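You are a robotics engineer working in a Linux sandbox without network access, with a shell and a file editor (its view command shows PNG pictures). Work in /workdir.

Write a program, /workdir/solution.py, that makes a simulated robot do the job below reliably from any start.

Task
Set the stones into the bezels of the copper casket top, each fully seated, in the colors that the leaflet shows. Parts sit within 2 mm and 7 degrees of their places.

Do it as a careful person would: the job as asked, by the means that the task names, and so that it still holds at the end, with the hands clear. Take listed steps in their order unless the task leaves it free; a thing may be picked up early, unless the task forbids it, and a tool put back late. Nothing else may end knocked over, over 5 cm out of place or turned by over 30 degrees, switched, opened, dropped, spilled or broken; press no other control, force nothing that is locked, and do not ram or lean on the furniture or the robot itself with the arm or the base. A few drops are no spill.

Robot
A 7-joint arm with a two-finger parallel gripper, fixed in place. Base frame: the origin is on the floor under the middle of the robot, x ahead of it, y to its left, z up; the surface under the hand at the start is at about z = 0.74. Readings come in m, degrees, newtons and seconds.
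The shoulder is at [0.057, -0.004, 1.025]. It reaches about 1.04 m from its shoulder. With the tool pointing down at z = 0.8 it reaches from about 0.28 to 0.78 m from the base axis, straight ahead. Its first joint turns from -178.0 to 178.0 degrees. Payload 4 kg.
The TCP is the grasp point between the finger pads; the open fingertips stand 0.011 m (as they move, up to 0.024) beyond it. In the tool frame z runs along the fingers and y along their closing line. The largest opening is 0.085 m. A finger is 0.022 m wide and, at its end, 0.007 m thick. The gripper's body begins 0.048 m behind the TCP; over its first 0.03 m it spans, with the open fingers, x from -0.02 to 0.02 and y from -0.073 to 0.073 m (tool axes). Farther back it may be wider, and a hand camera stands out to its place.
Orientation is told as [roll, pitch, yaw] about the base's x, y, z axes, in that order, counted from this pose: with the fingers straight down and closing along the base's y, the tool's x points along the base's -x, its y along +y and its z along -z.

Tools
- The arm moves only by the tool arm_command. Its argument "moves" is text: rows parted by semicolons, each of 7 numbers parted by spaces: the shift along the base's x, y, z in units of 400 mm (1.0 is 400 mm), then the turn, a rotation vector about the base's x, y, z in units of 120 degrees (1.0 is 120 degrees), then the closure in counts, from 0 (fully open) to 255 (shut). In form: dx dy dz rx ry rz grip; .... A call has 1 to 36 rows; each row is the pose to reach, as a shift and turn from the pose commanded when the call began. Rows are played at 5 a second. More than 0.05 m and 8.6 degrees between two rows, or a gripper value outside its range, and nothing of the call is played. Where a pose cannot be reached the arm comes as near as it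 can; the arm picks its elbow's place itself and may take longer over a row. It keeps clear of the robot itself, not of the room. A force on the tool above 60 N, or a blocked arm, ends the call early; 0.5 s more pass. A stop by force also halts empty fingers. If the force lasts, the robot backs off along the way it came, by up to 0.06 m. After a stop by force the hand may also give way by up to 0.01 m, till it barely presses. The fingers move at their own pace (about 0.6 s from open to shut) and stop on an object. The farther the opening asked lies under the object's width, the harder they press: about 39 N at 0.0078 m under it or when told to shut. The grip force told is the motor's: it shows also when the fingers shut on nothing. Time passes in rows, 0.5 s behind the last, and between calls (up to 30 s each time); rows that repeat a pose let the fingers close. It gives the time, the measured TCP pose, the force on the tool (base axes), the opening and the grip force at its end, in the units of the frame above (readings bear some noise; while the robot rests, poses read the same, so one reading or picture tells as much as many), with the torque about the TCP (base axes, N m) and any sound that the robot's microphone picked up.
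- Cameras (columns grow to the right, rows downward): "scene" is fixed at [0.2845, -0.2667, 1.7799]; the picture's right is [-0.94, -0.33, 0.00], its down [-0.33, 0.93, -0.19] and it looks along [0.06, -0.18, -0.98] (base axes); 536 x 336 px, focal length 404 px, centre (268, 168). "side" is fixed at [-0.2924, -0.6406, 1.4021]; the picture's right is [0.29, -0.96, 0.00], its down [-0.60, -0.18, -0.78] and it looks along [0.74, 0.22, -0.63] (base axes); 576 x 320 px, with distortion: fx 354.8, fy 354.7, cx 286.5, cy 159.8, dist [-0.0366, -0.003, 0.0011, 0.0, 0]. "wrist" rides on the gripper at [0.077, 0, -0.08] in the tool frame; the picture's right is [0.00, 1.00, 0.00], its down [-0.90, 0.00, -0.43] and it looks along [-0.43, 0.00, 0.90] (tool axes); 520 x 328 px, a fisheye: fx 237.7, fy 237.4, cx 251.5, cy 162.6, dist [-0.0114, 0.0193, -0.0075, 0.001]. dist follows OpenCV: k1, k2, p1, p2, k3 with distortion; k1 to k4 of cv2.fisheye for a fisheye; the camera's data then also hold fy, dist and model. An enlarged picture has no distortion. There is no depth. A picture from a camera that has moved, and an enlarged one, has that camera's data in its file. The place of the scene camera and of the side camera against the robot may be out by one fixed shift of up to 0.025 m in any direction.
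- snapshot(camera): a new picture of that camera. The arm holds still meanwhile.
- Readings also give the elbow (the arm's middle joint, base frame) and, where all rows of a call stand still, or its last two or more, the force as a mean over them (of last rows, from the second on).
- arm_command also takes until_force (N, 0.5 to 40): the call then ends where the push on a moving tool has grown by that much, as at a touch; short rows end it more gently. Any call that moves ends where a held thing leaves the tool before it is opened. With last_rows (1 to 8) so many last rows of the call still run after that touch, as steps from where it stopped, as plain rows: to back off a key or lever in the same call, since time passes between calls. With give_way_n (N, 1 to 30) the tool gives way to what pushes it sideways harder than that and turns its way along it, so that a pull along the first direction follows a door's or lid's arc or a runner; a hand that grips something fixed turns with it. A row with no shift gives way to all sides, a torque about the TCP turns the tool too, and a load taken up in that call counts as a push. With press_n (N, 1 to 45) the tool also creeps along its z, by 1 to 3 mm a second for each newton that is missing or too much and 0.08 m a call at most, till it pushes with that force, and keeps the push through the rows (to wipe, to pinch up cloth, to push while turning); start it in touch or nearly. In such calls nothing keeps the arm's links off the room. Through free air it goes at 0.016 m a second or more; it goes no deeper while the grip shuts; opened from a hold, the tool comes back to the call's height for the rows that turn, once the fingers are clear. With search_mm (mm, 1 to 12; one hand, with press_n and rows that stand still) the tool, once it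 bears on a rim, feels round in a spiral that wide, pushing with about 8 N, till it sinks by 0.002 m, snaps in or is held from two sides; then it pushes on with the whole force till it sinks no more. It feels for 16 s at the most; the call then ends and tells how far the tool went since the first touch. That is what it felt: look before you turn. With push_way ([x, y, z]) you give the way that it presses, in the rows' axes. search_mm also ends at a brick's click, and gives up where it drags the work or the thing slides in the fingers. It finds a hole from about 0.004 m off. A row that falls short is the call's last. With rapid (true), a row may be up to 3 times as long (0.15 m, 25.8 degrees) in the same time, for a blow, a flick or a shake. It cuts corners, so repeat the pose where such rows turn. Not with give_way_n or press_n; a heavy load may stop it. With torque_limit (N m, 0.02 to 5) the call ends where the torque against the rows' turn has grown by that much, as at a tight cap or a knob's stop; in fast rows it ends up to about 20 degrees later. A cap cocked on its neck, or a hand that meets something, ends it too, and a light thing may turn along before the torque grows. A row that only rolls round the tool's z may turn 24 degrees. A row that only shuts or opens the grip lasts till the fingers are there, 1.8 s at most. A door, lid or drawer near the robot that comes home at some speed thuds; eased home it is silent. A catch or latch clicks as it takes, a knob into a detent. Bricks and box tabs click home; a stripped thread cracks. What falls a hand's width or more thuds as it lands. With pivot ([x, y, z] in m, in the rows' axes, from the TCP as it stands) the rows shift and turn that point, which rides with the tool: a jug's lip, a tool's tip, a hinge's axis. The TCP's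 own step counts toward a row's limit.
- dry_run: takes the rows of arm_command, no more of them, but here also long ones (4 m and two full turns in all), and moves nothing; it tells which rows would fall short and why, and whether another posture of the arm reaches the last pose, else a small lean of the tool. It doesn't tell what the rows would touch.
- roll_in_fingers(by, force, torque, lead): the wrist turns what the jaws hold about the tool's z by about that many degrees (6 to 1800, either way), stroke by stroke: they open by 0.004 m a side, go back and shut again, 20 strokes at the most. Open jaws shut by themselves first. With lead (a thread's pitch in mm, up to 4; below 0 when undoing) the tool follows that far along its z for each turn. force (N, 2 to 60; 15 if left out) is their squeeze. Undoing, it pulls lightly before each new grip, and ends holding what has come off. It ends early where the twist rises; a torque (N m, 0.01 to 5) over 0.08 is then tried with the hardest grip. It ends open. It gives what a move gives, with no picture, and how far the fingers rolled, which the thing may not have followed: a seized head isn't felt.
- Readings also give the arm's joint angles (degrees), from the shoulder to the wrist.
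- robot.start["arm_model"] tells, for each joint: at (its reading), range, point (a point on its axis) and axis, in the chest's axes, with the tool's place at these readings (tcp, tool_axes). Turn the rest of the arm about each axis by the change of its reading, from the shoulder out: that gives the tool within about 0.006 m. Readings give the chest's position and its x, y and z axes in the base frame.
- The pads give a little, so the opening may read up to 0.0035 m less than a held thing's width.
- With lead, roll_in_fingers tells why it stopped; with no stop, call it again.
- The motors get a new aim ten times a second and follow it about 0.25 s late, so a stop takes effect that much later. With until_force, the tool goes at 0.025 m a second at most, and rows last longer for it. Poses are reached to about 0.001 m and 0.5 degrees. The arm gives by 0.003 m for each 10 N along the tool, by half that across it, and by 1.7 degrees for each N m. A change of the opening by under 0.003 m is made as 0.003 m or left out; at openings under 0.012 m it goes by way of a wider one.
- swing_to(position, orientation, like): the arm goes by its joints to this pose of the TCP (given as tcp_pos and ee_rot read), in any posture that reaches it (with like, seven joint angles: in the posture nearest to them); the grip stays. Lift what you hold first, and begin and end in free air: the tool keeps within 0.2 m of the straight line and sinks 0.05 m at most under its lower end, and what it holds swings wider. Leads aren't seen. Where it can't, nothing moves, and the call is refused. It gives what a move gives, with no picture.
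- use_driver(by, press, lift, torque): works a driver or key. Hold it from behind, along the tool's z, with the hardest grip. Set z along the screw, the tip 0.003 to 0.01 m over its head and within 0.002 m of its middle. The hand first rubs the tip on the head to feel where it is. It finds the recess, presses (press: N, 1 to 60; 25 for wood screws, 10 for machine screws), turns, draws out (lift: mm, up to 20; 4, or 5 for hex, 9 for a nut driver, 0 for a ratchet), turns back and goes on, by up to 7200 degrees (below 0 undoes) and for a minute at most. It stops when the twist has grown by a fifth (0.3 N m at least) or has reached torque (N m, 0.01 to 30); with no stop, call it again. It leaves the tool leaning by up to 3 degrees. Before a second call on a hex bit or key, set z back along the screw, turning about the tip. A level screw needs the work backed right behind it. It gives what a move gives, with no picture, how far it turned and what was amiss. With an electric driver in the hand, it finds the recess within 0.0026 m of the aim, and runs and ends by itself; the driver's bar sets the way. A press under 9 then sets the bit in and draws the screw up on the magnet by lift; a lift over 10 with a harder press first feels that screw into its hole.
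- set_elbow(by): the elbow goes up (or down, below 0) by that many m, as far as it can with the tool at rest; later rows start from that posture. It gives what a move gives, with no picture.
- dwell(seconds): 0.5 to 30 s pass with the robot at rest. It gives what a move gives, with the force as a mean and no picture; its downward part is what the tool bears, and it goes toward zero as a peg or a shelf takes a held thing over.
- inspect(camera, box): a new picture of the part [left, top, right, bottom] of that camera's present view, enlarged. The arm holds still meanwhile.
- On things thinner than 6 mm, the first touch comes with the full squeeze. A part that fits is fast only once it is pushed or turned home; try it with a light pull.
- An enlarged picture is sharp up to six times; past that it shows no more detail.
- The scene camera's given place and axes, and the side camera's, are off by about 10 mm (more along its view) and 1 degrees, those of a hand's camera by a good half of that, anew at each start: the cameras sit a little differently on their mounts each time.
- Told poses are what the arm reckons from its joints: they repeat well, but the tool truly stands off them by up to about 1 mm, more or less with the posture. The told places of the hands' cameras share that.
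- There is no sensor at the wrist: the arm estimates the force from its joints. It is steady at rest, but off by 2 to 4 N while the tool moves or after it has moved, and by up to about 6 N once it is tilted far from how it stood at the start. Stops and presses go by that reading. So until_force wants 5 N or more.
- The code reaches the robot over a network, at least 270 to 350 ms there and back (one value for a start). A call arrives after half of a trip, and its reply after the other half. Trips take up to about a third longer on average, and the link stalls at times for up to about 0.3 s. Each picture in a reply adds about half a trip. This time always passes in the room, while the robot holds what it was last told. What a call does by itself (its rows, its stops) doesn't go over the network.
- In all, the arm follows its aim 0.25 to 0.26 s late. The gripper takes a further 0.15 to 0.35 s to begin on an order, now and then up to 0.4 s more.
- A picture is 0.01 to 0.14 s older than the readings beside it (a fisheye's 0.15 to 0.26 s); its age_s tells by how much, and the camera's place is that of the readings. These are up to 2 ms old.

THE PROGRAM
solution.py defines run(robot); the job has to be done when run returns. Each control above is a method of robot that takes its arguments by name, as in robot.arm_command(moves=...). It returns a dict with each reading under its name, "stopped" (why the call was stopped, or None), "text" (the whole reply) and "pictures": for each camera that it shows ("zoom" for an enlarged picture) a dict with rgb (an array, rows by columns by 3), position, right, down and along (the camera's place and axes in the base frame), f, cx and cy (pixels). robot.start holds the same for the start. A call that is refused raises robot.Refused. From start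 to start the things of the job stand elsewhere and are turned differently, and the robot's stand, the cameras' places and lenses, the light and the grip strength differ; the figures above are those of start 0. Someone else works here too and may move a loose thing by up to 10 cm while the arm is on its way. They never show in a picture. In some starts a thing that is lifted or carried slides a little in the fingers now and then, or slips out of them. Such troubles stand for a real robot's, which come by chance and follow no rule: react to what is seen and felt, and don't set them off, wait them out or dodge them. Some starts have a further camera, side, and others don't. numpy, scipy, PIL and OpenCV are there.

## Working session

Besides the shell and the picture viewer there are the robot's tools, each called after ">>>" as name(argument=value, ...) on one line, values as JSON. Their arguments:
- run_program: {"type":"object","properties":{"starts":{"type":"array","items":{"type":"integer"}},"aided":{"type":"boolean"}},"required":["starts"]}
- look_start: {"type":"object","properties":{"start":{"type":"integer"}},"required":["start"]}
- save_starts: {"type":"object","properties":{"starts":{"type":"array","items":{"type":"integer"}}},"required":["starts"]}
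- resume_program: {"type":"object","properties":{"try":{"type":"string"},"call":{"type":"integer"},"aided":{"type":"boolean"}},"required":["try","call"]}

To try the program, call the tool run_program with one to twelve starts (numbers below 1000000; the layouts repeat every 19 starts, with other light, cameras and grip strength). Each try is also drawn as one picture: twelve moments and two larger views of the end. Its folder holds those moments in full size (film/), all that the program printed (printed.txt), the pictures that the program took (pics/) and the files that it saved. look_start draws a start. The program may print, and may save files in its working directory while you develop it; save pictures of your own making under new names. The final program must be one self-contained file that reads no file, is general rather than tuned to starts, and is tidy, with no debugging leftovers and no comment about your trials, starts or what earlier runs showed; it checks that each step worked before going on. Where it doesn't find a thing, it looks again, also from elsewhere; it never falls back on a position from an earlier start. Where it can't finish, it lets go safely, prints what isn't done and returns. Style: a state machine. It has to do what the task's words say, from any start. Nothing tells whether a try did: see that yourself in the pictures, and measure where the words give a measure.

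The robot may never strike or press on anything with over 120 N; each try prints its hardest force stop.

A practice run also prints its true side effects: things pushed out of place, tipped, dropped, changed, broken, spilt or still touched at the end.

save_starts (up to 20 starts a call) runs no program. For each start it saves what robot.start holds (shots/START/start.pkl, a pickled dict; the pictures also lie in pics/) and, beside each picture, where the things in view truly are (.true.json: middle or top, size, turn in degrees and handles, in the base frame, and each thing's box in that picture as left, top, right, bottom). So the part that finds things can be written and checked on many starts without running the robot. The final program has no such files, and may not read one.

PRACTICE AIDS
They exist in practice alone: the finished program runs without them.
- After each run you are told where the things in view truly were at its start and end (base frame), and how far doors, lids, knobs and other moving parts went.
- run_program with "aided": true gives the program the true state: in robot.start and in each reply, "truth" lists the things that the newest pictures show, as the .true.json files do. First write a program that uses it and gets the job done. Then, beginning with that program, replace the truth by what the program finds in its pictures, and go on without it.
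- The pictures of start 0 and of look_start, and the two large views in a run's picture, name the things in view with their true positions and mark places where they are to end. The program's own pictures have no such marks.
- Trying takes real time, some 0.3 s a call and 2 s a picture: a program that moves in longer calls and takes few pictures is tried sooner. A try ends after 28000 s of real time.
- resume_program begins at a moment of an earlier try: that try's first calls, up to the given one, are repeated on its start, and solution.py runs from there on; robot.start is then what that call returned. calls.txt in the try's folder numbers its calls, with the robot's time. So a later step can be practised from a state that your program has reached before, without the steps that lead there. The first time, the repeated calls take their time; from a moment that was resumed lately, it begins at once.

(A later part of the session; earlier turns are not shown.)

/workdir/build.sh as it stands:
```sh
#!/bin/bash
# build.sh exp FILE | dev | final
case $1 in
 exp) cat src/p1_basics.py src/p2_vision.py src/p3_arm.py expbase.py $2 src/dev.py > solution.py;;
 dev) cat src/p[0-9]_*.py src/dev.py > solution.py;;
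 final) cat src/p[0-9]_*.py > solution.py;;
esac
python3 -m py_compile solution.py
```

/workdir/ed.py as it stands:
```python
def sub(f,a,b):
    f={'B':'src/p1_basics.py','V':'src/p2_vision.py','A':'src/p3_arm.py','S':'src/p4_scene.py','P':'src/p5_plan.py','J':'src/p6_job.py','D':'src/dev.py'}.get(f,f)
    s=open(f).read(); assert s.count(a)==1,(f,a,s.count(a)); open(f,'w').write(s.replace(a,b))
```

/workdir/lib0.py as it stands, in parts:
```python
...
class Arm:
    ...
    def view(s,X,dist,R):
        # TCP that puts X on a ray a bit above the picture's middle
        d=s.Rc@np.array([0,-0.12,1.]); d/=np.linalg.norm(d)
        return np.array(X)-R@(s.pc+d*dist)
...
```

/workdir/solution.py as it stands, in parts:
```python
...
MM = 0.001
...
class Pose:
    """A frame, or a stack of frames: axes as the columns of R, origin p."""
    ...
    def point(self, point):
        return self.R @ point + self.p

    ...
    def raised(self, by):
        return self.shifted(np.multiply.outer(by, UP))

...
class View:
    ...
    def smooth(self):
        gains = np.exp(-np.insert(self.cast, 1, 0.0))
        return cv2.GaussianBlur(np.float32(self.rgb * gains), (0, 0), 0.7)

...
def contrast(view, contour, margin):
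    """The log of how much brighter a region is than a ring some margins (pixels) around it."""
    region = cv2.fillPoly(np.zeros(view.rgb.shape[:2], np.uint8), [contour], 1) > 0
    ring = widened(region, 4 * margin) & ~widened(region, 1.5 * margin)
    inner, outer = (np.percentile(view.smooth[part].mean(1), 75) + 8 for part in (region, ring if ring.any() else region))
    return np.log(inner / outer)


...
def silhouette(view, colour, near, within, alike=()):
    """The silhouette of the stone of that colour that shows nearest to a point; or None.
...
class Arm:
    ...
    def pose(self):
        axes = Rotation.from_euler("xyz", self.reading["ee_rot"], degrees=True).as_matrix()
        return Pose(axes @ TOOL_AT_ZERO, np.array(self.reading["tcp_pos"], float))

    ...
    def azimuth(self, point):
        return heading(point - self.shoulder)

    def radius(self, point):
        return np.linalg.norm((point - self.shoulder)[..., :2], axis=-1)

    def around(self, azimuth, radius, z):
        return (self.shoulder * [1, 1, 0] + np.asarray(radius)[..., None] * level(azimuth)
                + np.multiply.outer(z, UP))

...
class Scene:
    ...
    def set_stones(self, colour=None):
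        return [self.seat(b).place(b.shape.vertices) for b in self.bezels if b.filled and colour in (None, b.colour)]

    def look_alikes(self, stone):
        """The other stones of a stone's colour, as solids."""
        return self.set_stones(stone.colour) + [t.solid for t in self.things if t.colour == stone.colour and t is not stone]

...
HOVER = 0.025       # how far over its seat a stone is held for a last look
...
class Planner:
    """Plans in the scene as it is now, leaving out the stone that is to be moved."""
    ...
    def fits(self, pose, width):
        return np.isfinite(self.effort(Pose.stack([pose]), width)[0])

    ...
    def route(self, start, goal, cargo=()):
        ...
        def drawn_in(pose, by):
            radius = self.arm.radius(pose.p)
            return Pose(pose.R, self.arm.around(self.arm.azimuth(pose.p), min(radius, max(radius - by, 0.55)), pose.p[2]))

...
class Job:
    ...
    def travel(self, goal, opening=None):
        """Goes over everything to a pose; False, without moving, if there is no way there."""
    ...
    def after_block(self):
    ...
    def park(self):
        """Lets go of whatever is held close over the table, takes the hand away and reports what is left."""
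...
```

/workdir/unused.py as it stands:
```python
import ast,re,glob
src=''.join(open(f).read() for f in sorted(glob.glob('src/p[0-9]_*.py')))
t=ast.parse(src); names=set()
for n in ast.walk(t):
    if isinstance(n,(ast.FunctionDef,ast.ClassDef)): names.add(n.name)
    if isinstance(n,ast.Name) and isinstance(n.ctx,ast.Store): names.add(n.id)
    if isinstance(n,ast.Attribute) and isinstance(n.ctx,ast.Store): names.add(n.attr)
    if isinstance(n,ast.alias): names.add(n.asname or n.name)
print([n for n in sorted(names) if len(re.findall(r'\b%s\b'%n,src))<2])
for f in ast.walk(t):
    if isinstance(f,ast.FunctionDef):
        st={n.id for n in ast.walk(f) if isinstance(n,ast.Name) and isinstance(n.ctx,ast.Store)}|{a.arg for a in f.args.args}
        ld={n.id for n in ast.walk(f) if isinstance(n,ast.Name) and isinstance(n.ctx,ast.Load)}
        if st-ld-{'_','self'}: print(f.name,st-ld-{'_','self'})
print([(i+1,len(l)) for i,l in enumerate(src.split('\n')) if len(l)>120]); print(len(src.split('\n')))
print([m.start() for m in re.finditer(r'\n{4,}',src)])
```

```bash
cd /workdir; cat src/p6_job.py
```

```text
# ---------------------------------------------------------------- the job

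ROUGH_TABLE_HEIGHT = 0.74
LOOKING_OPENING = 0.06
SEATED_DEPTH = 1.3 * MM      # the largest errors of depth and of outline that a seated stone shows
SEATED_OUTLINE = 1.1 * MM
MISPLACED_OUTLINE = 2.5 * MM


class GiveUp(Exception):
    """The job can't be finished."""


class Job:
    """A state machine: each state is a method that returns the next state.

    find_casket > read_leaflet > calibrate > survey > feel_table > choose, then for each stone
    choose > look > plan > approach > grasp > carry > insert > release > choose,
    or, for one that lies badly, ... > grasp > put_down > look; at last inspect > park.
    """
    MOST_STATES, MOST_SETBACKS, MOST_BLOCKS = 700, 5, 20

    def __init__(self, robot):
        self.arm, self.scene = Arm(robot), Scene()
        self.sightings, self.table_felt = [], False
        self.stone = self.shape = self.stone_pose = self.intent = self.held = None
        self.setbacks, self.put_aside, self.abandoned, self.doubted = [], [], [], []
        self.searches = self.inspections = self.blocks = 0
        self.pose_is_sure = self.casket_refound = False

    def run(self):
        state = self.find_casket
        try:
            for _ in range(self.MOST_STATES):
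                try:
                    state = state()
                except Slipped:
                    state = self.after_slip
                except (Blocked, self.arm.robot.Refused):
                    state = self.after_block
                if state is None:
                    return
            raise GiveUp("too many attempts")
        except GiveUp as reason:
            print(f"Giving up: {reason}.")
        finally:
            self.park()

    # --- helpers

    @property
    def table(self):
        return ROUGH_TABLE_HEIGHT if self.scene.casket is None else self.scene.table

    def travel(self, goal, opening=None):
        """Goes over everything to a pose; False, without moving, if there is no way there."""
        arm = self.arm
        if arm.crooked and not arm.holding:
            self.straighten()
        if self.scene.casket is None:
            poses = arm.arc(arm.pose, goal)
        else:
            cargo = [self.held.place(self.shape.vertices[::7])] if arm.holding else []
            poses = Planner(arm, self.scene).route(arm.pose, goal, cargo)
        if poses is None or ((arm.crooked or arm.strain(Pose.stack(poses)).max() > 0.1) and not arm.can_follow(poses)):
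            return False
        if not arm.play(poses, opening):
            raise Blocked
        return True

    def overlook(self, azimuth, radius=0.55):
        """Takes the hand camera high over a place and gives that place; None if it is out of reach."""
        place = self.arm.around(azimuth, radius, self.table)
        pose = self.arm.viewpoint(place, tool_axes(azimuth, -25.0), 0.42)
        return place if self.travel(pose, None if self.arm.holding else FULL_OPENING) else None

    def straighten(self):
        """Takes the hand up and in, away from everything, and there brings the arm into its plain posture."""
        arm, azimuth = self.arm, self.arm.azimuth(self.arm.pose.p)
        lifted, high = arm.pose.raised(0.05), Pose(arm.pose.R, arm.around(azimuth, 0.5, self.table + 0.32))
        arm.play(arm.line(arm.pose, lifted, 0.02) + arm.line(lifted, high, 0.035))
        if arm.pose.p[2] > self.table + 0.2:
            arm.swing_plainly(Pose(tool_axes(azimuth, -25.0), high.p))

    def carried(self):
        """The held stone, if any, as a solid."""
        return [(self.arm.pose @ self.held).place(self.shape.vertices)] if self.arm.holding else []

    def open_bezels(self):
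        """The empty bezels of the leaflet's earliest unfinished step."""
        empty = [b for b in self.scene.bezels if not b.filled and b not in self.abandoned]
        shape = min((b.shape for b in empty), key=ASSEMBLY_ORDER.index, default=None)
        return [b for b in empty if b.shape is shape]

    def setbacks_at(self, thing):
        return sum(np.linalg.norm(place - thing.centre) < 0.02 for place in self.setbacks)

    def setback(self):
        self.setbacks.append(self.stone.centre)
        return self.choose

    # --- getting to know the place

    def find_casket(self):
        overview = self.arm.robot.start["pictures"]["scene"]
        view = View(overview, cast=View(overview).table_cast())
        plates = [view.hit(plate, ROUGH_TABLE_HEIGHT) for plate, _ in copper_plates(view, 8)]
        plates = [plate for plate in plates if 0.3 < self.arm.radius(plate.mean(0)) < 0.9]
        guess = max(plates, key=lambda plate: area_of(plate[:, :2]), default=self.arm.pose.p[None]).mean(0)
        for radius, offset in product((0.55, 0.68), (0, -25, 25, -50, 50, -80, 80)):
            place = self.overlook(self.arm.azimuth(guess) + offset, radius)
            if place is not None:
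                self.arm.cast = self.arm.picture(place, 0.26).table_cast()
                match = match_casket(self.arm.picture(place, 0.26), self.scene.bezels, place[2] + RIM_HEIGHT)
                if match:
                    self.scene.casket = match[0]
                    return self.read_leaflet
        raise GiveUp("the casket is not to be found")

    def read_leaflet(self):
        arm, scene = self.arm, self.scene
        azimuth, radius = arm.azimuth(scene.casket.p), arm.radius(scene.casket.p)
        for back, offset in product((0.06, 0.0), (0, -14, 14, -30, 30)):
            if self.overlook(azimuth + offset, radius - back) is None:
                continue
            wide = arm.picture(arm.around(azimuth + offset, radius + 0.12, scene.table), 0.36)
            panels = [wide.hit(centroid(plate), scene.table + 0.05) for plate, _ in
                      sorted(copper_plates(wide, 4), key=lambda found: -area_of(found[0]))]
            for panel in [p for p in panels if np.linalg.norm(p - scene.casket.p) > 0.15][:3]:
                close = arm.picture(panel, 0.09)
                readings = (read_panel(close, plate, scene.bezels) for plate, _ in copper_plates(close))
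                colours = next(filter(None, readings), None)
                scene.leaflet = leaflet_foot(wide, panel, scene.table, scene.casket.p) if colours else None
                if scene.leaflet is not None:
                    for bezel, colour in zip(scene.bezels, colours):
                        bezel.colour = colour
                    return self.calibrate
        raise GiveUp("the leaflet can't be read")

    def calibrate(self):
        """Finds how the hand camera really sits by looking at the casket from several sides."""
        arm, scene = self.arm, self.scene
        sides = [(0, -20), (70, 15), (120, -10), (-90, -20), (-90, 15), (-130, 0), (0, 5), (90, -25), (-45, -10)]
        for offset, pitch in sides:
            R = tool_axes(arm.azimuth(scene.casket.p) + offset, pitch)
            if len(self.sightings) < 5 and self.travel(arm.viewpoint(scene.casket.p, R, 0.3, -8.0)):
                view = arm.picture(scene.casket.p, 0.16)
                match = match_casket(view, scene.bezels, scene.casket.p[2])
                if match:
                    self.sightings.append((view, match[1]))
                    scene.casket = match[0]
        if len(self.sightings) >= 3:
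            mount, casket, misfit = calibrate(self.sightings, scene.casket, 0.01)
            if misfit < 0.7 * MM:
                arm.mount, scene.casket = mount, casket
                return self.survey
        self.sightings, self.searches = [], self.searches + 1
        if self.searches > 2:
            raise GiveUp("the views of the casket don't agree")
        return self.find_casket

    def survey(self):
        """Maps the table from above; each fruitless search makes the next one wider."""
        arm, scene = self.arm, self.scene
        azimuth = arm.azimuth(scene.casket.p)
        span = 40 + 20 * min(self.searches, 2)
        offsets = np.arange(-span, span + 1, 20) * (1 if arm.azimuth(arm.pose.p) < azimuth else -1)
        views = []
        for radius, offset in product([0.55, 0.7][:1 + (self.searches > 1)], offsets):
            place = self.overlook(azimuth + offset, radius)
            if place is not None:
                views.append(arm.picture(place, 0.3))
        for view in views:
            match = match_casket(view, scene.bezels, scene.casket.p[2])
            if match and np.abs(match[0].place(CASKET_OUTLINE) - scene.casket.place(CASKET_OUTLINE)).max() > 0.012:
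                scene.casket = match[0]
        scene.map_table(views)
        scene.things = []
        for view in views:
            scene.observe(view)
        return self.choose if self.table_felt else self.feel_table

    def feel_table(self):
        """Touches a bare spot with the fingertips, which tells its height better than the camera does."""
        arm, scene = self.arm, self.scene
        self.table_felt = True
        handy = np.abs(arm.radius(scene.spots) - 0.52) + 0.2 * np.linalg.norm(scene.spots - arm.pose.p, axis=1)
        for spot in scene.spots[np.argsort(handy - np.minimum(scene.spot_room, 0.08))[:3]]:
            touch = Pose(tool_axes(arm.azimuth(spot)), np.r_[spot[:2], scene.table + tip_reach(0)])
            if self.travel(touch.raised(0.01), 0.0) and arm.feel(touch.raised(-0.008), 1.0 * MM, 6.0):
                error = arm.pose.p[2] - touch.p[2] + PAD_GIVE
                if abs(error) < 5 * MM:
                    seen_before = calibrate(self.sightings, scene.casket, 0.01)[1]
                    arm.mount = calibrate(self.sightings, seen_before.raised(error), 0.1 * MM)[0]
                    scene.casket = scene.casket.raised(error)
                    break
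        return self.choose

    def refind_casket(self):
        """Looks at the whole casket again, after it was not where it had been."""
        arm, scene = self.arm, self.scene
        self.casket_refound = True
        for offset in (0, -20, 20):
            place = self.overlook(arm.azimuth(scene.casket.p) + offset, arm.radius(scene.casket.p) - 0.06)
            match = place is not None and match_casket(arm.picture(place, 0.28), scene.bezels, scene.casket.p[2])
            if match:
                scene.casket = match[0]
                scene.track(arm.picture(scene.casket.p, 0.16), self.carried())
                return self.carry if arm.holding else self.survey
        return self.put_down if arm.holding else self.survey

    # --- taking a stone

    def choose(self):
        scene, bezels = self.scene, self.open_bezels()
        if self.doubted:
            return self.press
        if not bezels:
            return self.inspect
        usable = [t for t in scene.things if t.colour and self.setbacks_at(t) < self.MOST_SETBACKS]
        wanted = [t for t in usable if t.colour in {b.colour for b in bezels}]
        if not wanted:
            self.searches += 1
            if self.searches <= 3:
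                return self.survey
            self.abandoned += bezels
            self.searches = 0
            return self.choose
        self.stone = min(wanted, key=lambda t: self.setbacks_at(t) + np.linalg.norm(t.centre - self.arm.pose.p))
        # A stone that lies on the casket goes first, and so does one that hems in the chosen stone.
        in_the_way = [t for t in usable if scene.on_casket(t.centre) or (
            self.setbacks_at(self.stone) >= 2 and np.linalg.norm(t.centre - self.stone.centre) < 0.06)]
        self.stone = min(in_the_way + [self.stone], key=self.setbacks_at)
        self.shape = next((b.shape for b in bezels + scene.bezels if b.colour == self.stone.colour), None)
        if self.shape is None:
            self.stone.colour = ""
            return self.choose
        return self.look

    def look(self):
        """Finds the stone's pose from two or more sides."""
        arm, scene, stone = self.arm, self.scene, self.stone
        eyes, outlines, best, lead = [], [], None, 0.0
        for _ in range(5):
            expected = stone.centre
            if not any(self.travel(pose, LOOKING_OPENING)
                       for pose in Planner(arm, scene, stone).viewpoints(expected, eyes)):
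                break
            view = arm.picture(expected, 0.055)
            eyes.append(view.pose.p)
            scene.observe(view)
            if stone not in scene.things:
                self.setback()
                return self.survey
            seen = silhouette(view, stone.colour, stone.centre, 0.015, scene.look_alikes(stone))
            if seen is None:
                continue
            trials = [scene.resting_fit(stone, self.shape, [seen, other]) for other in outlines[-2:]]
            outlines.append(seen)
            if len(outlines) > 2:
                trials.append(scene.resting_fit(stone, self.shape, outlines[-3:]))
            if trials:
                best, lead = max(trials, key=lambda trial: min(trial[1], 1.0) - trial[0].cost / 2)
                if best.cost < 2.5 and lead > 0.6:
                    break
        if best is None or best.cost > 6:
            return self.setback()
        self.stone_pose = best.pose
        self.pose_is_sure = lead > 0.6 or any(np.linalg.norm(spot - stone.centre) < 0.03 for spot in self.put_aside)
        return self.plan

    def plan(self):
        arm, scene = self.arm, self.scene
        # A stone that leans, or whose pose is in doubt, is first laid on the bare table and looked at again.
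        plain = self.pose_is_sure and angle_between(self.stone_pose.R[:, 2], UP) < 8
        bezels = [b for b in self.open_bezels() if plain and b.colour == self.stone.colour]
        planner = Planner(arm, scene, self.stone)
        passed_over = self.setbacks_at(self.stone) // 2
        for plan in planner.plans(self.shape, self.stone_pose, bezels):
            poses = planner.whole_way(self.shape, self.stone_pose, plan)
            if poses is not None and arm.can_follow(poses):
                passed_over -= 1
                if passed_over < 0:
                    self.intent = plan
                    return self.approach
        return self.setback()

    def approach(self):
        """Goes to just short of the stone and makes sure that it still lies as it did."""
        arm, scene, grasp = self.arm, self.scene, self.intent.grasp
        if not self.travel((self.stone_pose @ grasp.tool).backed(APPROACH), grasp.width + PLAY):
            return self.setback()
        middle = self.stone_pose.point(self.shape.middle)
        view = arm.picture(middle, 0.05)
        scene.observe(view)
        seen = silhouette(view, self.stone.colour, middle, 0.012, scene.look_alikes(self.stone))
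        if seen is None:
            self.setback()
            return self.survey
        fit = StoneFitter(self.shape, [seen]).adjust(self.stone_pose, (0.8, 0.8, 0.15), (0.3, 0.3, 2))
        excess = seen.excess(self.stone_pose.place(self.shape.vertices))
        if fit.cost < 3 and np.abs(excess).max() < 3.5 * MM:
            self.stone_pose = fit.pose
        elif excess.max() > 3 * MM or np.median(np.abs(excess)) > 1.3 * MM:
            return self.setback()
        return self.grasp

    def grasp(self):
        arm, grasp = self.arm, self.intent.grasp
        goal = self.stone_pose @ grasp.tool
        arm.move(goal.backed(APPROACH - 0.01))
        arm.feel(goal, 5 * MM)
        if np.linalg.norm(arm.pose.p - goal.p) < 2.5 * MM:
            arm.grip(0.0)
            off = arm.width - grasp.width
            if arm.width > 0.012 and (-3.5 * MM < off < 2 * MM or not grasp.firm):
                # The fingers line the stone up with them, and centre it between them.
                planned, measured = grasp.tool.inverse(), arm.pose.inverse() @ self.stone_pose
                self.held = planned.shifted((measured.p - planned.p) * [1, 0, 1])
                arm.holding, self.casket_refound = True, False
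                self.scene.things = [t for t in self.scene.things if t is not self.stone]
                return self.carry if self.intent.bezel else self.put_down
            arm.grip(grasp.width + PLAY)
        arm.move(arm.pose.backed(APPROACH))
        return self.setback()

    def put_down(self):
        """Puts the held stone on a bare spot: as planned or, failing that, wherever it can go."""
        arm, scene = self.arm, self.scene
        held = replace(self.intent.grasp, tool=self.held.inverse())
        others = Planner(arm, scene).put_downs(self.shape, arm.pose @ self.held, [held[None]])
        for plan in chain([] if self.intent.bezel else [self.intent], others):
            goal, spot = plan.goal @ plan.grasp.tool, plan.goal.point(self.shape.middle)
            if not self.travel(goal.raised(HOVER)):
                continue
            scene.observe(arm.picture(spot, 0.07), self.carried())
            if any(np.linalg.norm(t.centre - spot) < 0.04 for t in scene.things):
                continue
            if not arm.feel(goal.raised(0.008), 4 * MM, 8.0):
                arm.feel(goal.raised(-0.009), 1.5 * MM, 6.0)
            rolled = abs(goal.R[2, 1]) > 0.2
            arm.grip(arm.width + (PLAY / 2 if rolled else 2 * PLAY))
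            arm.move(retreat(arm.pose), 4 * MM)
            arm.move(arm.pose.raised(0.025))
            spot[2] = scene.table + STONE_HEIGHT / 2
            self.put_aside.append(spot)
            self.stone = Thing(self.stone.colour, spot, spot + 0.022 * level(np.arange(0.0, 360.0, 30.0)), 0.02)
            scene.things.append(self.stone)
            return self.choose
        raise GiveUp("there is no room to put a stone down")

    # --- setting it

    def seat_goal(self):
        """The tool's pose with the held stone seated, turned whichever alike way is nearest to the plan."""
        seats = self.scene.seat(self.intent.bezel) @ Pose(yaw(self.shape.turns), np.zeros((len(self.shape.turns), 3)))
        planned = self.intent.goal.R @ self.intent.grasp.tool.R
        goals = seats @ self.held.inverse()
        if self.shape is ROUND:
            up = self.held.R[:, 2]
            R = turn(swing(planned @ up, UP)) @ planned
            return Pose(R, seats.p[0] - R @ self.held.p)
        return goals[(goals.R * planned).sum((1, 2)).argmax()]

    def carry(self):
        goal = self.seat_goal()
        if not Planner(self.arm, self.scene).fits(goal.raised(1.5 * MM), self.arm.width) or not self.travel(goal.raised(HOVER)):
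            return self.put_down
        return self.aim

    def aim(self):
        """Measures the stone in the fingers and the bezel in one picture."""
        arm, scene, bezel = self.arm, self.scene, self.intent.bezel
        expected, seat = arm.pose @ self.held, scene.seat(bezel)
        view = arm.picture((expected.p + seat.p) / 2 + UP * 0.008, 0.055)
        seen = silhouette(view, self.stone.colour, expected.point(self.shape.middle), 0.015, scene.look_alikes(self.stone))
        pose = seen and held_pose(self.shape, seen, expected, arm.pose.R)
        if pose is not None:
            self.held = arm.pose.inverse() @ pose
        elif bezel.misses < 3:
            bezel.misses += 1
            return self.put_down
        tracked = scene.track(view, self.carried()) or scene.track(arm.picture(seat.p, 0.13), self.carried())
        if tracked is None and not self.casket_refound:
            return self.refind_casket
        scene.observe(view, self.carried())
        if any(np.linalg.norm(t.centre - seat.p) < 0.03 for t in scene.things):
            return self.put_down
        return self.insert

    def insert(self):
        """Lowers the stone until it stops. Its depth, or else its outline, tells whether it is home;
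        if not, it is put down, to be taken afresh."""
        arm, scene, bezel, goal = self.arm, self.scene, self.intent.bezel, self.seat_goal()
        arm.move(goal.raised(BEZEL_DEPTH + 0.008), 0.006)
        arm.feel(goal.raised(-0.006), 1.25 * MM, 10.0)
        for may_wriggle in (bezel.misses > 1, False):
            if abs(arm.pose.p[2] - goal.p[2]) < SEATED_DEPTH:
                return self.release
            if scene.seat_error(arm.picture(scene.seat(bezel).p + UP * 0.008, 0.04), bezel) < 0.7 * SEATED_OUTLINE:
                return self.release
            if not may_wriggle:
                break
            arm.wriggle(2.5 * MM, 10.0)
        bezel.misses += 1
        arm.move(arm.pose.raised(0.014), 0.004)
        return self.put_down

    def release(self):
        """Lets go, and looks whether the stone sits in its bezel."""
        arm, scene, bezel = self.arm, self.scene, self.intent.bezel
        arm.grip(arm.width + PLAY)
        bezel.filled, bezel.felt, self.searches = True, False, 0
        arm.move(arm.pose.raised(APPROACH))
        view = arm.picture(scene.seat(bezel).point(self.shape.middle), 0.06)
        scene.track(view)
        self.judge(bezel, scene.seat_error(view, bezel))
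        scene.observe(view)
        return self.choose

    def judge(self, bezel, error):
        """Notes what the error of its outline tells of a set stone: in place, out of place or to be felt."""
        bezel.filled = error < MISPLACED_OUTLINE
        if bezel.filled and error > SEATED_OUTLINE and not bezel.felt:
            self.doubted.append(bezel)

    def press(self):
        """Presses on a doubted stone with shut fingers, which tells how high it stands."""
        arm, bezel = self.arm, self.doubted.pop()
        top = self.scene.seat(bezel).point(UP * (STONE_HEIGHT + tip_reach(0) - PAD_GIVE))
        for offset in (0, 90, -90):
            touch = Pose(tool_axes(arm.azimuth(top) + offset), top)
            if self.travel(touch.raised(0.02), 0.0):
                arm.feel(touch.raised(-0.007), 1.5 * MM, 8.0)
                bezel.felt = abs(arm.pose.p[2] - top[2]) < SEATED_DEPTH
                arm.move(arm.pose.raised(0.03))
                break
        bezel.filled = bezel.felt
        return self.choose if bezel.filled else self.survey

    # --- mishaps and the end

    def after_slip(self):
        self.arm.grip(max(self.arm.width, 0.03))
        return self.survey

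    def after_block(self):
        arm = self.arm
        arm.play(arm.line(arm.pose, arm.pose.raised(0.04), 0.01))
        self.blocks += 1
        if self.blocks > self.MOST_BLOCKS:
            raise GiveUp("the arm is stopped again and again")
        if not all(b.colour for b in self.scene.bezels):
            return self.find_casket
        if arm.mount is ORIGIN:
            return self.calibrate
        if self.stone is not None:
            self.setback()
        return self.put_down if arm.holding else self.survey

    def inspect(self):
        """Looks at every stone once more, at a slant, and reopens the bezels where one doesn't sit."""
        arm, scene = self.arm, self.scene
        self.inspections += 1
        for along in (-0.085, 0.0, 0.085):
            middle = scene.casket.point(np.array([along, 0.0, 0.016]))
            errors = {b: np.inf for b in scene.bezels if b.filled and abs(b.pose.p[0] - along) < 0.045}
            eyes = [middle + UP]
            while max(errors.values(), default=0) > SEATED_OUTLINE and len(eyes) < 4:
                poses = Planner(arm, scene).viewpoints(middle, eyes, distance=0.22)
                if not any(self.travel(pose, FULL_OPENING) for pose in poses):
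                    break
                view = arm.picture(middle, 0.1)
                eyes.append(view.pose.p)
                if scene.track(view) is None and self.inspections < 3:
                    return self.refind_casket
                errors = {b: min(error, scene.seat_error(view, b)) for b, error in errors.items()}
            for bezel, error in errors.items() if len(eyes) > 1 else ():
                self.judge(bezel, error)
        if self.inspections >= 5 or not (self.doubted or self.open_bezels()):
            return None
        return self.survey if self.open_bezels() else self.press

    def park(self):
        """Lets go of whatever is held close over the table, takes the hand away and reports what is left."""
        arm, scene = self.arm, self.scene
        try:
            if arm.holding:
                arm.feel(arm.pose.raised(scene.table - arm.pose.p[2]), 3 * MM, 6.0)
                arm.grip(arm.width + PLAY)
            if scene.casket is not None and self.overlook(arm.azimuth(scene.casket.p), 0.5) is None:
                arm.move(arm.pose.raised(0.1))
        except (Blocked, Slipped, arm.robot.Refused):
            print("The hand could not be taken all the way clear.")
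        for bezel in scene.bezels:
            if not bezel.filled:
                print(f"Not done: no {bezel.colour} stone is seated in a {bezel.shape.name} bezel.")


def run(robot):
    Job(robot).run()
```

```bash
cd /workdir; cat src/dev.py; cat an.py; cat forces.py
```

```text
import pickle as _pickle, time as _time, traceback as _tb
class Recorder:
    def __init__(self, robot):
        self._r, self.start, self.Refused, self.log = robot, robot.start, robot.Refused, [('start', {}, robot.start)]
        self.t, self.truth = 0, robot.start.get('truth', [])
    def __getattr__(self, name):
        f = getattr(self._r, name)
        def call(**kw):
            try: r = f(**kw)
            except self.Refused as e:
                self.log.append((name, kw, str(e))); _say('   REFUSED', name, e); raise
            self.t = r.get('t', self.t); self.truth = r.get('truth', self.truth)
            if name == 'dry_run' and 'would fall short' in r: _say('   dry:', r['text'][:230])
            if name == 'arm_command' and ((r['stopped'] and 'as much as was asked' not in r['stopped']) or 'out of reach' in r['text']): _say('   STOP', r['stopped'], [v for k, v in r.items() if 'reach' in k])
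            self.log.append((name, kw, r)); return r
        return call
    def save(self):
        _pickle.dump(self.log, open('rec.pkl', 'wb'))
_LOG = []; _LIMIT = 1800
def _say(*a): _LOG.append(' '.join(str(x) for x in a))
def _lean(Q): return np.degrees(np.arctan2(-Q.R[2, 0], -Q.R[2, 2]))
def _roll(Q): return np.degrees(np.arcsin(Q.R[2, 1]))
def _truth(job, X):
    T = [t for t in job.arm.robot.truth if 'cabochon' in t['name'] and 'board' not in t['name']]
    if not T: return ''
    t = min(T, key=lambda t: np.linalg.norm(t['centre'] - X)); return 'T[%s d%s yaw %.0f tilt %d]' % (t['name'][:3], ((X - t['centre']) * 1000).round(1), t['yaw'], t['tilt'])
def _wrap(name):
    f = getattr(Job, name)
    def g(self, *a):
        n0 = len(self.arm.robot.log); held0 = self.held
        if self.arm.robot.t > _LIMIT: raise GiveUp('dev time limit')
        try: nxt = f(self, *a)
        except Exception as e:
            _say('%d %.0f %s EXC %r' % (n0, self.arm.robot.t, name, e)); raise
        a, sc = self.arm, self.scene; x = ''
        if name in ('calibrate', 'feel_table') and sc.casket is not None: x = 'mount %s %s casket %s %.1f table %.1f' % (a.mount.p * 1000, turn_vector(a.mount.R), sc.casket.p * 1000, heading(sc.casket.R[:, 0]), sc.table * 1000)
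        if name == 'read_leaflet': x = '%s %s' % (''.join(b.colour[:1] for b in sc.bezels), (sc.leaflet * 1000).round().tolist())
        if name == 'survey': x = '%s boards %d spots %d' % (''.join(sorted(t.colour[:1] or '-' for t in sc.things)), len(sc.boards), len(sc.spots))
        if name == 'choose' and nxt == self.look: x = '%s %s r%.2f setbacks %d' % (self.stone.colour, (self.stone.centre * 1000).round(), a.radius(self.stone.centre), self.setbacks_at(self.stone))
        if name in ('look', 'approach') and nxt in (self.plan, self.grasp):
            P = self.stone_pose; X = P.point(self.shape.middle); x = 'tilt %.0f yaw %.1f %s %s' % (angle_between(P.R[:, 2], UP), heading(P.R[:, 0]), (X * 1000).round(1), _truth(self, X))
        if name == 'plan' and nxt == self.approach:
            p = self.intent; G = self.stone_pose @ p.grasp.tool; H = p.goal @ p.grasp.tool
            x = 'c%.1f w%.0f firm %d pick %.0f,%.0f/%.0f -> %s %.0f,%.0f/%.0f tilt %.0f drop %.1f' % (p.cost, p.grasp.width * 1000, p.grasp.firm, _lean(G), _roll(G), a.spin(G), 'bezel%d' % sc.bezels.index(p.bezel) if p.bezel else 'PUT', _lean(H), _roll(H), a.spin(H), angle_between(p.goal.R[:, 2], UP), (p.goal.place(self.shape.vertices)[:, 2].min() - sc.table) * 1000)
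        if name == 'grasp': x = 'w %.1f f %.0f' % (a.width * 1000, a.reading['grasp_force'])
        if name == 'aim': x = _truth(self, (a.pose @ self.held).point(self.shape.middle))[5:] + ' dheld %s %s casket %s %.1f' % (((self.held.p - held0.p) * 1000).round(1), turn_vector(self.held.R @ held0.R.T).round(1), (sc.casket.p[:2] * 1000).round(1), heading(sc.casket.R[:, 0]))
        if name == 'insert': x = 'err %s F %s' % (((a.pose.p - self.seat_goal().p) * 1000).round(1), a.reading['ft_force'])
        if name == 'release': x = 'filled %s %s' % (self.intent.bezel.filled, _truth(self, sc.seat(self.intent.bezel).point(self.shape.middle)))
        notes = ' '.join(_NOTES); _NOTES.clear()
        if x or notes or name not in ('carry', 'choose'): _say('%d %.0f %s>%s %s %s' % (n0, a.robot.t, name, getattr(nxt, '__name__', nxt), x, notes))
        return nxt
    g.__name__ = name; setattr(Job, name, g)
for _n in 'find_casket read_leaflet calibrate survey feel_table refind_casket choose look plan approach grasp put_down carry aim insert release press after_slip after_block inspect'.split(): _wrap(_n)
_NOTES = []
def _note(cls, name, fmt):
    f = getattr(cls, name)
    def g(*a, **k):
        r = f(*a, **k); s = fmt(r, a)
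        if s: _NOTES.append(s)
        return r
    setattr(cls, name, g)
_note(Scene, 'resting_fit', lambda r, a: 'fit(%.2f,%.2f)' % (r[0].cost, r[1]))
_note(Scene, 'seat_error', lambda r, a: 'se%.2f' % (r * 1000))
_note(Arm, 'wriggle', lambda r, a: 'WRIGGLE ' + a[0].reading['text'][:300].replace('\n', ' '))
_note(Arm, 'swing_plainly', lambda r, a: 'STRAIGHTEN %s' % a[0].reading['joint angles'])
_hf = held_pose
def held_pose(shape, seen, expected, tool):
    _NOTES.append('out%.2f' % (1000 * np.percentile(seen.excess(expected.place(shape.vertices)), 85))); return _hf(shape, seen, expected, tool)
_note(Scene, 'track', lambda r, a: 'NOTRACK' if r is None else '')
_note(StoneFitter, 'adjust', lambda r, a: 'adj%.2f' % r.cost if len(a[0].linear[0]) == 6 else '')

_run = run
def run(robot):
    np.set_printoptions(suppress=True, linewidth=200, precision=2)
    rec = Recorder(robot); t0 = _time.process_time()
    try: _run(rec)
    except Exception: _say(_tb.format_exc()); print('CRASH'); raise
    finally:
        _say('cpu %.0f' % (_time.process_time() - t0)); rec.save(); open('log.txt', 'w').write('\n'.join(_LOG) + '\n')
import sys,re,glob
for d in sys.argv[1:]:
  for f in sorted(glob.glob(f'/workdir/runs/{d}*/log.txt')):
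    print('==',f.split('/')[-2]); L=open(f).read().split('\n'); se=[];adj=[];left=[];lead=[]
    for l in L:
        l=re.sub(r' +',' ',l); ok=False
        m=re.match(r'\d+ \d+ (\w+)>(\w+)',l)
        if m:
            k=m[1]+'>'+m[2]
            if k=='choose>look': ok='setbacks 0' in l; cur=l.split('look ')[1]
            elif k=='look>plan':
                t=re.search(r'plan tilt (\d+)',l); T=re.search(r'tilt (\d+)\]',l); fs=re.findall(r'fit\(([\d.]+),([\d.inf-]+)\)',l)
                ok=int(t[1])<3 and len(fs)<=4 and (not T or int(T[1])<3)
                l=re.sub(r'(fit\(\S+ ?)+','%d fits, best lead %s'%(len(fs),max(fs,key=lambda x:min(float(x[1]),1)-float(x[0])/2)),l)+' '+cur.split()[0]
            elif k=='plan>approach': ok='bezel' in l and float(re.search(r' c([\d.]+)',l)[1])<4
            elif k in('approach>grasp',): a=re.findall(r'adj([\d.]+)',l); ok=float(a[0])<2
            elif k in('grasp>carry','grasp>put_down','put_down>choose','find_casket>read_leaflet','feel_table>choose','calibrate>survey','choose>inspect'): ok=True
            elif k=='read_leaflet>calibrate': ok='ypppppggggbbrr' in l
            elif k=='survey>feel_table': ok='--bbggggppppprry boards 2' in l and '---' not in l
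            elif k=='aim>insert':
                a=re.findall(r'adj([\d.]+)',l); dh=[float(x) for x in re.search(r'dheld \[(.*?)\]',l)[1].split()]; adj.append(float(a[0])); ok=float(a[0])<2 and max(map(abs,dh))<2.5
            elif k=='insert>release': e=float(re.search(r'err \[(.*?)\]',l)[1].split()[2]); left.append(e); ok=abs(e)<1.1
            elif k=='release>choose': s=float(re.search(r'se([\d.inf-]+)',l.split('filled')[1].replace('False',''))[1]); se.append(s); ok='True' in l and s<0.8 and 'NOTRACK' not in l
            elif k=='inspect>None': s=[float(x) for x in re.findall(r' se([\d.inf-]+)',l)]; l='%s n %d max %s'%(l[:22],len(s),sorted(s)[-3:])
        if not ok and l.strip(): print(l[:200])
    print('se max %.2f adj max %.2f left %.1f..%.1f'%(max(se,default=0),max(adj,default=0),min(left,default=0),max(left,default=0)))
import pickle,sys,glob,numpy as np
for d in sorted(glob.glob(f'runs/{sys.argv[1]}*/rec.pkl')):
    L=pickle.load(open(d,'rb')); out=[]
    for n,r in enumerate(L):
        if r[0] in('arm_command','swing_to') and isinstance(r[2],dict):
            F=np.linalg.norm(r[2]['ft_force']); st=r[2].get('stopped') or ''
            if F>9 or ('out of reach' in r[2]['text']) or (st and 'as much as was asked' not in st and 'left the tool' not in st): out.append((n,round(F,1),st[:30],'reach' if 'out of reach' in r[2]['text'] else ''))
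    T0={};T1={}
    for r in L:
        if isinstance(r[2],dict):
            for t in r[2].get('truth',[]):
                if t['name'].split()[0] in('black','white','copper'): T0.setdefault(t['name'],t); T1[t['name']]=t
    mv=['%s %.0fmm %.0fdeg'%(k[:5],1000*np.linalg.norm(np.subtract(T0[k]['centre'],T1[k]['centre'])),abs((T0[k]['yaw']-T1[k]['yaw']+180)%360-180)) for k in T0 if np.linalg.norm(np.subtract(T0[k]['centre'],T1[k]['centre']))>0.0016 or abs((T0[k]['yaw']-T1[k]['yaw']+180)%360-180)>1.5]
    print(d.split('/')[1],out,mv)
```

```bash
cd /workdir; cat > /tmp/e1.py <<'EOF'
from ed import sub
sub('V','''    inner, outer = (np.percentile(view.smooth[part].mean(1), 75) + 8 for part in (region, ring if ring.any() else region))
    return np.log(inner / outer)''','''    if not ring.any():
        return 0.0
    inner, outer = (np.percentile(view.smooth[part].mean(1), 75) + 8 for part in (region, ring))
    return np.log(inner / outer)''')
sub('S','''        return self.set_stones(stone.colour) + [t.solid for t in self.things if t.colour == stone.colour and t is not stone]''','''        loose = [thing.solid for thing in self.things if thing.colour == stone.colour and thing is not stone]
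        return self.set_stones(stone.colour) + loose''')
sub('P','''            radius = self.arm.radius(pose.p)
            return Pose(pose.R, self.arm.around(self.arm.azimuth(pose.p), min(radius, max(radius - by, 0.55)), pose.p[2]))''','''            azimuth, radius = self.arm.azimuth(pose.p), self.arm.radius(pose.p)
            return Pose(pose.R, self.arm.around(azimuth, min(radius, max(radius - by, 0.55)), pose.p[2]))''')
sub('J','''        if not Planner(self.arm, self.scene).fits(goal.raised(1.5 * MM), self.arm.width) or not self.travel(goal.raised(HOVER)):
            return self.put_down
        return self.aim''','''        has_room = Planner(self.arm, self.scene).fits(goal.raised(1.5 * MM), self.arm.width)
        return self.aim if has_room and self.travel(goal.raised(HOVER)) else self.put_down''')
sub('J','''        seen = silhouette(view, self.stone.colour, expected.point(self.shape.middle), 0.015, scene.look_alikes(self.stone))
''','''        middle = expected.point(self.shape.middle)
        seen = silhouette(view, self.stone.colour, middle, 0.015, scene.look_alikes(self.stone))
''')
sub('J','''    choose > look > plan > approach > grasp > carry > insert > release > choose,
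    or, for one that lies badly, ... > grasp > put_down > look; at last inspect > park.''','''    choose > look > plan > approach > grasp > carry > aim > insert > release (> press) > choose,
    or, for one that lies or hangs badly, ... > put_down > choose; at last inspect > park.
    A lost stone leads to after_slip, and a move that is cut short to after_block.''')
EOF
python3 /tmp/e1.py 2>&1 || (cp /tmp/e1.py e1.py; python3 e1.py; rm e1.py); ./build.sh final; awk 'length>120' solution.py; python3 unused.py; wc solution.py; ./build.sh dev
```

```text
['__matmul__']
[]
1983
[]
 1982 11277 96973 solution.py
```

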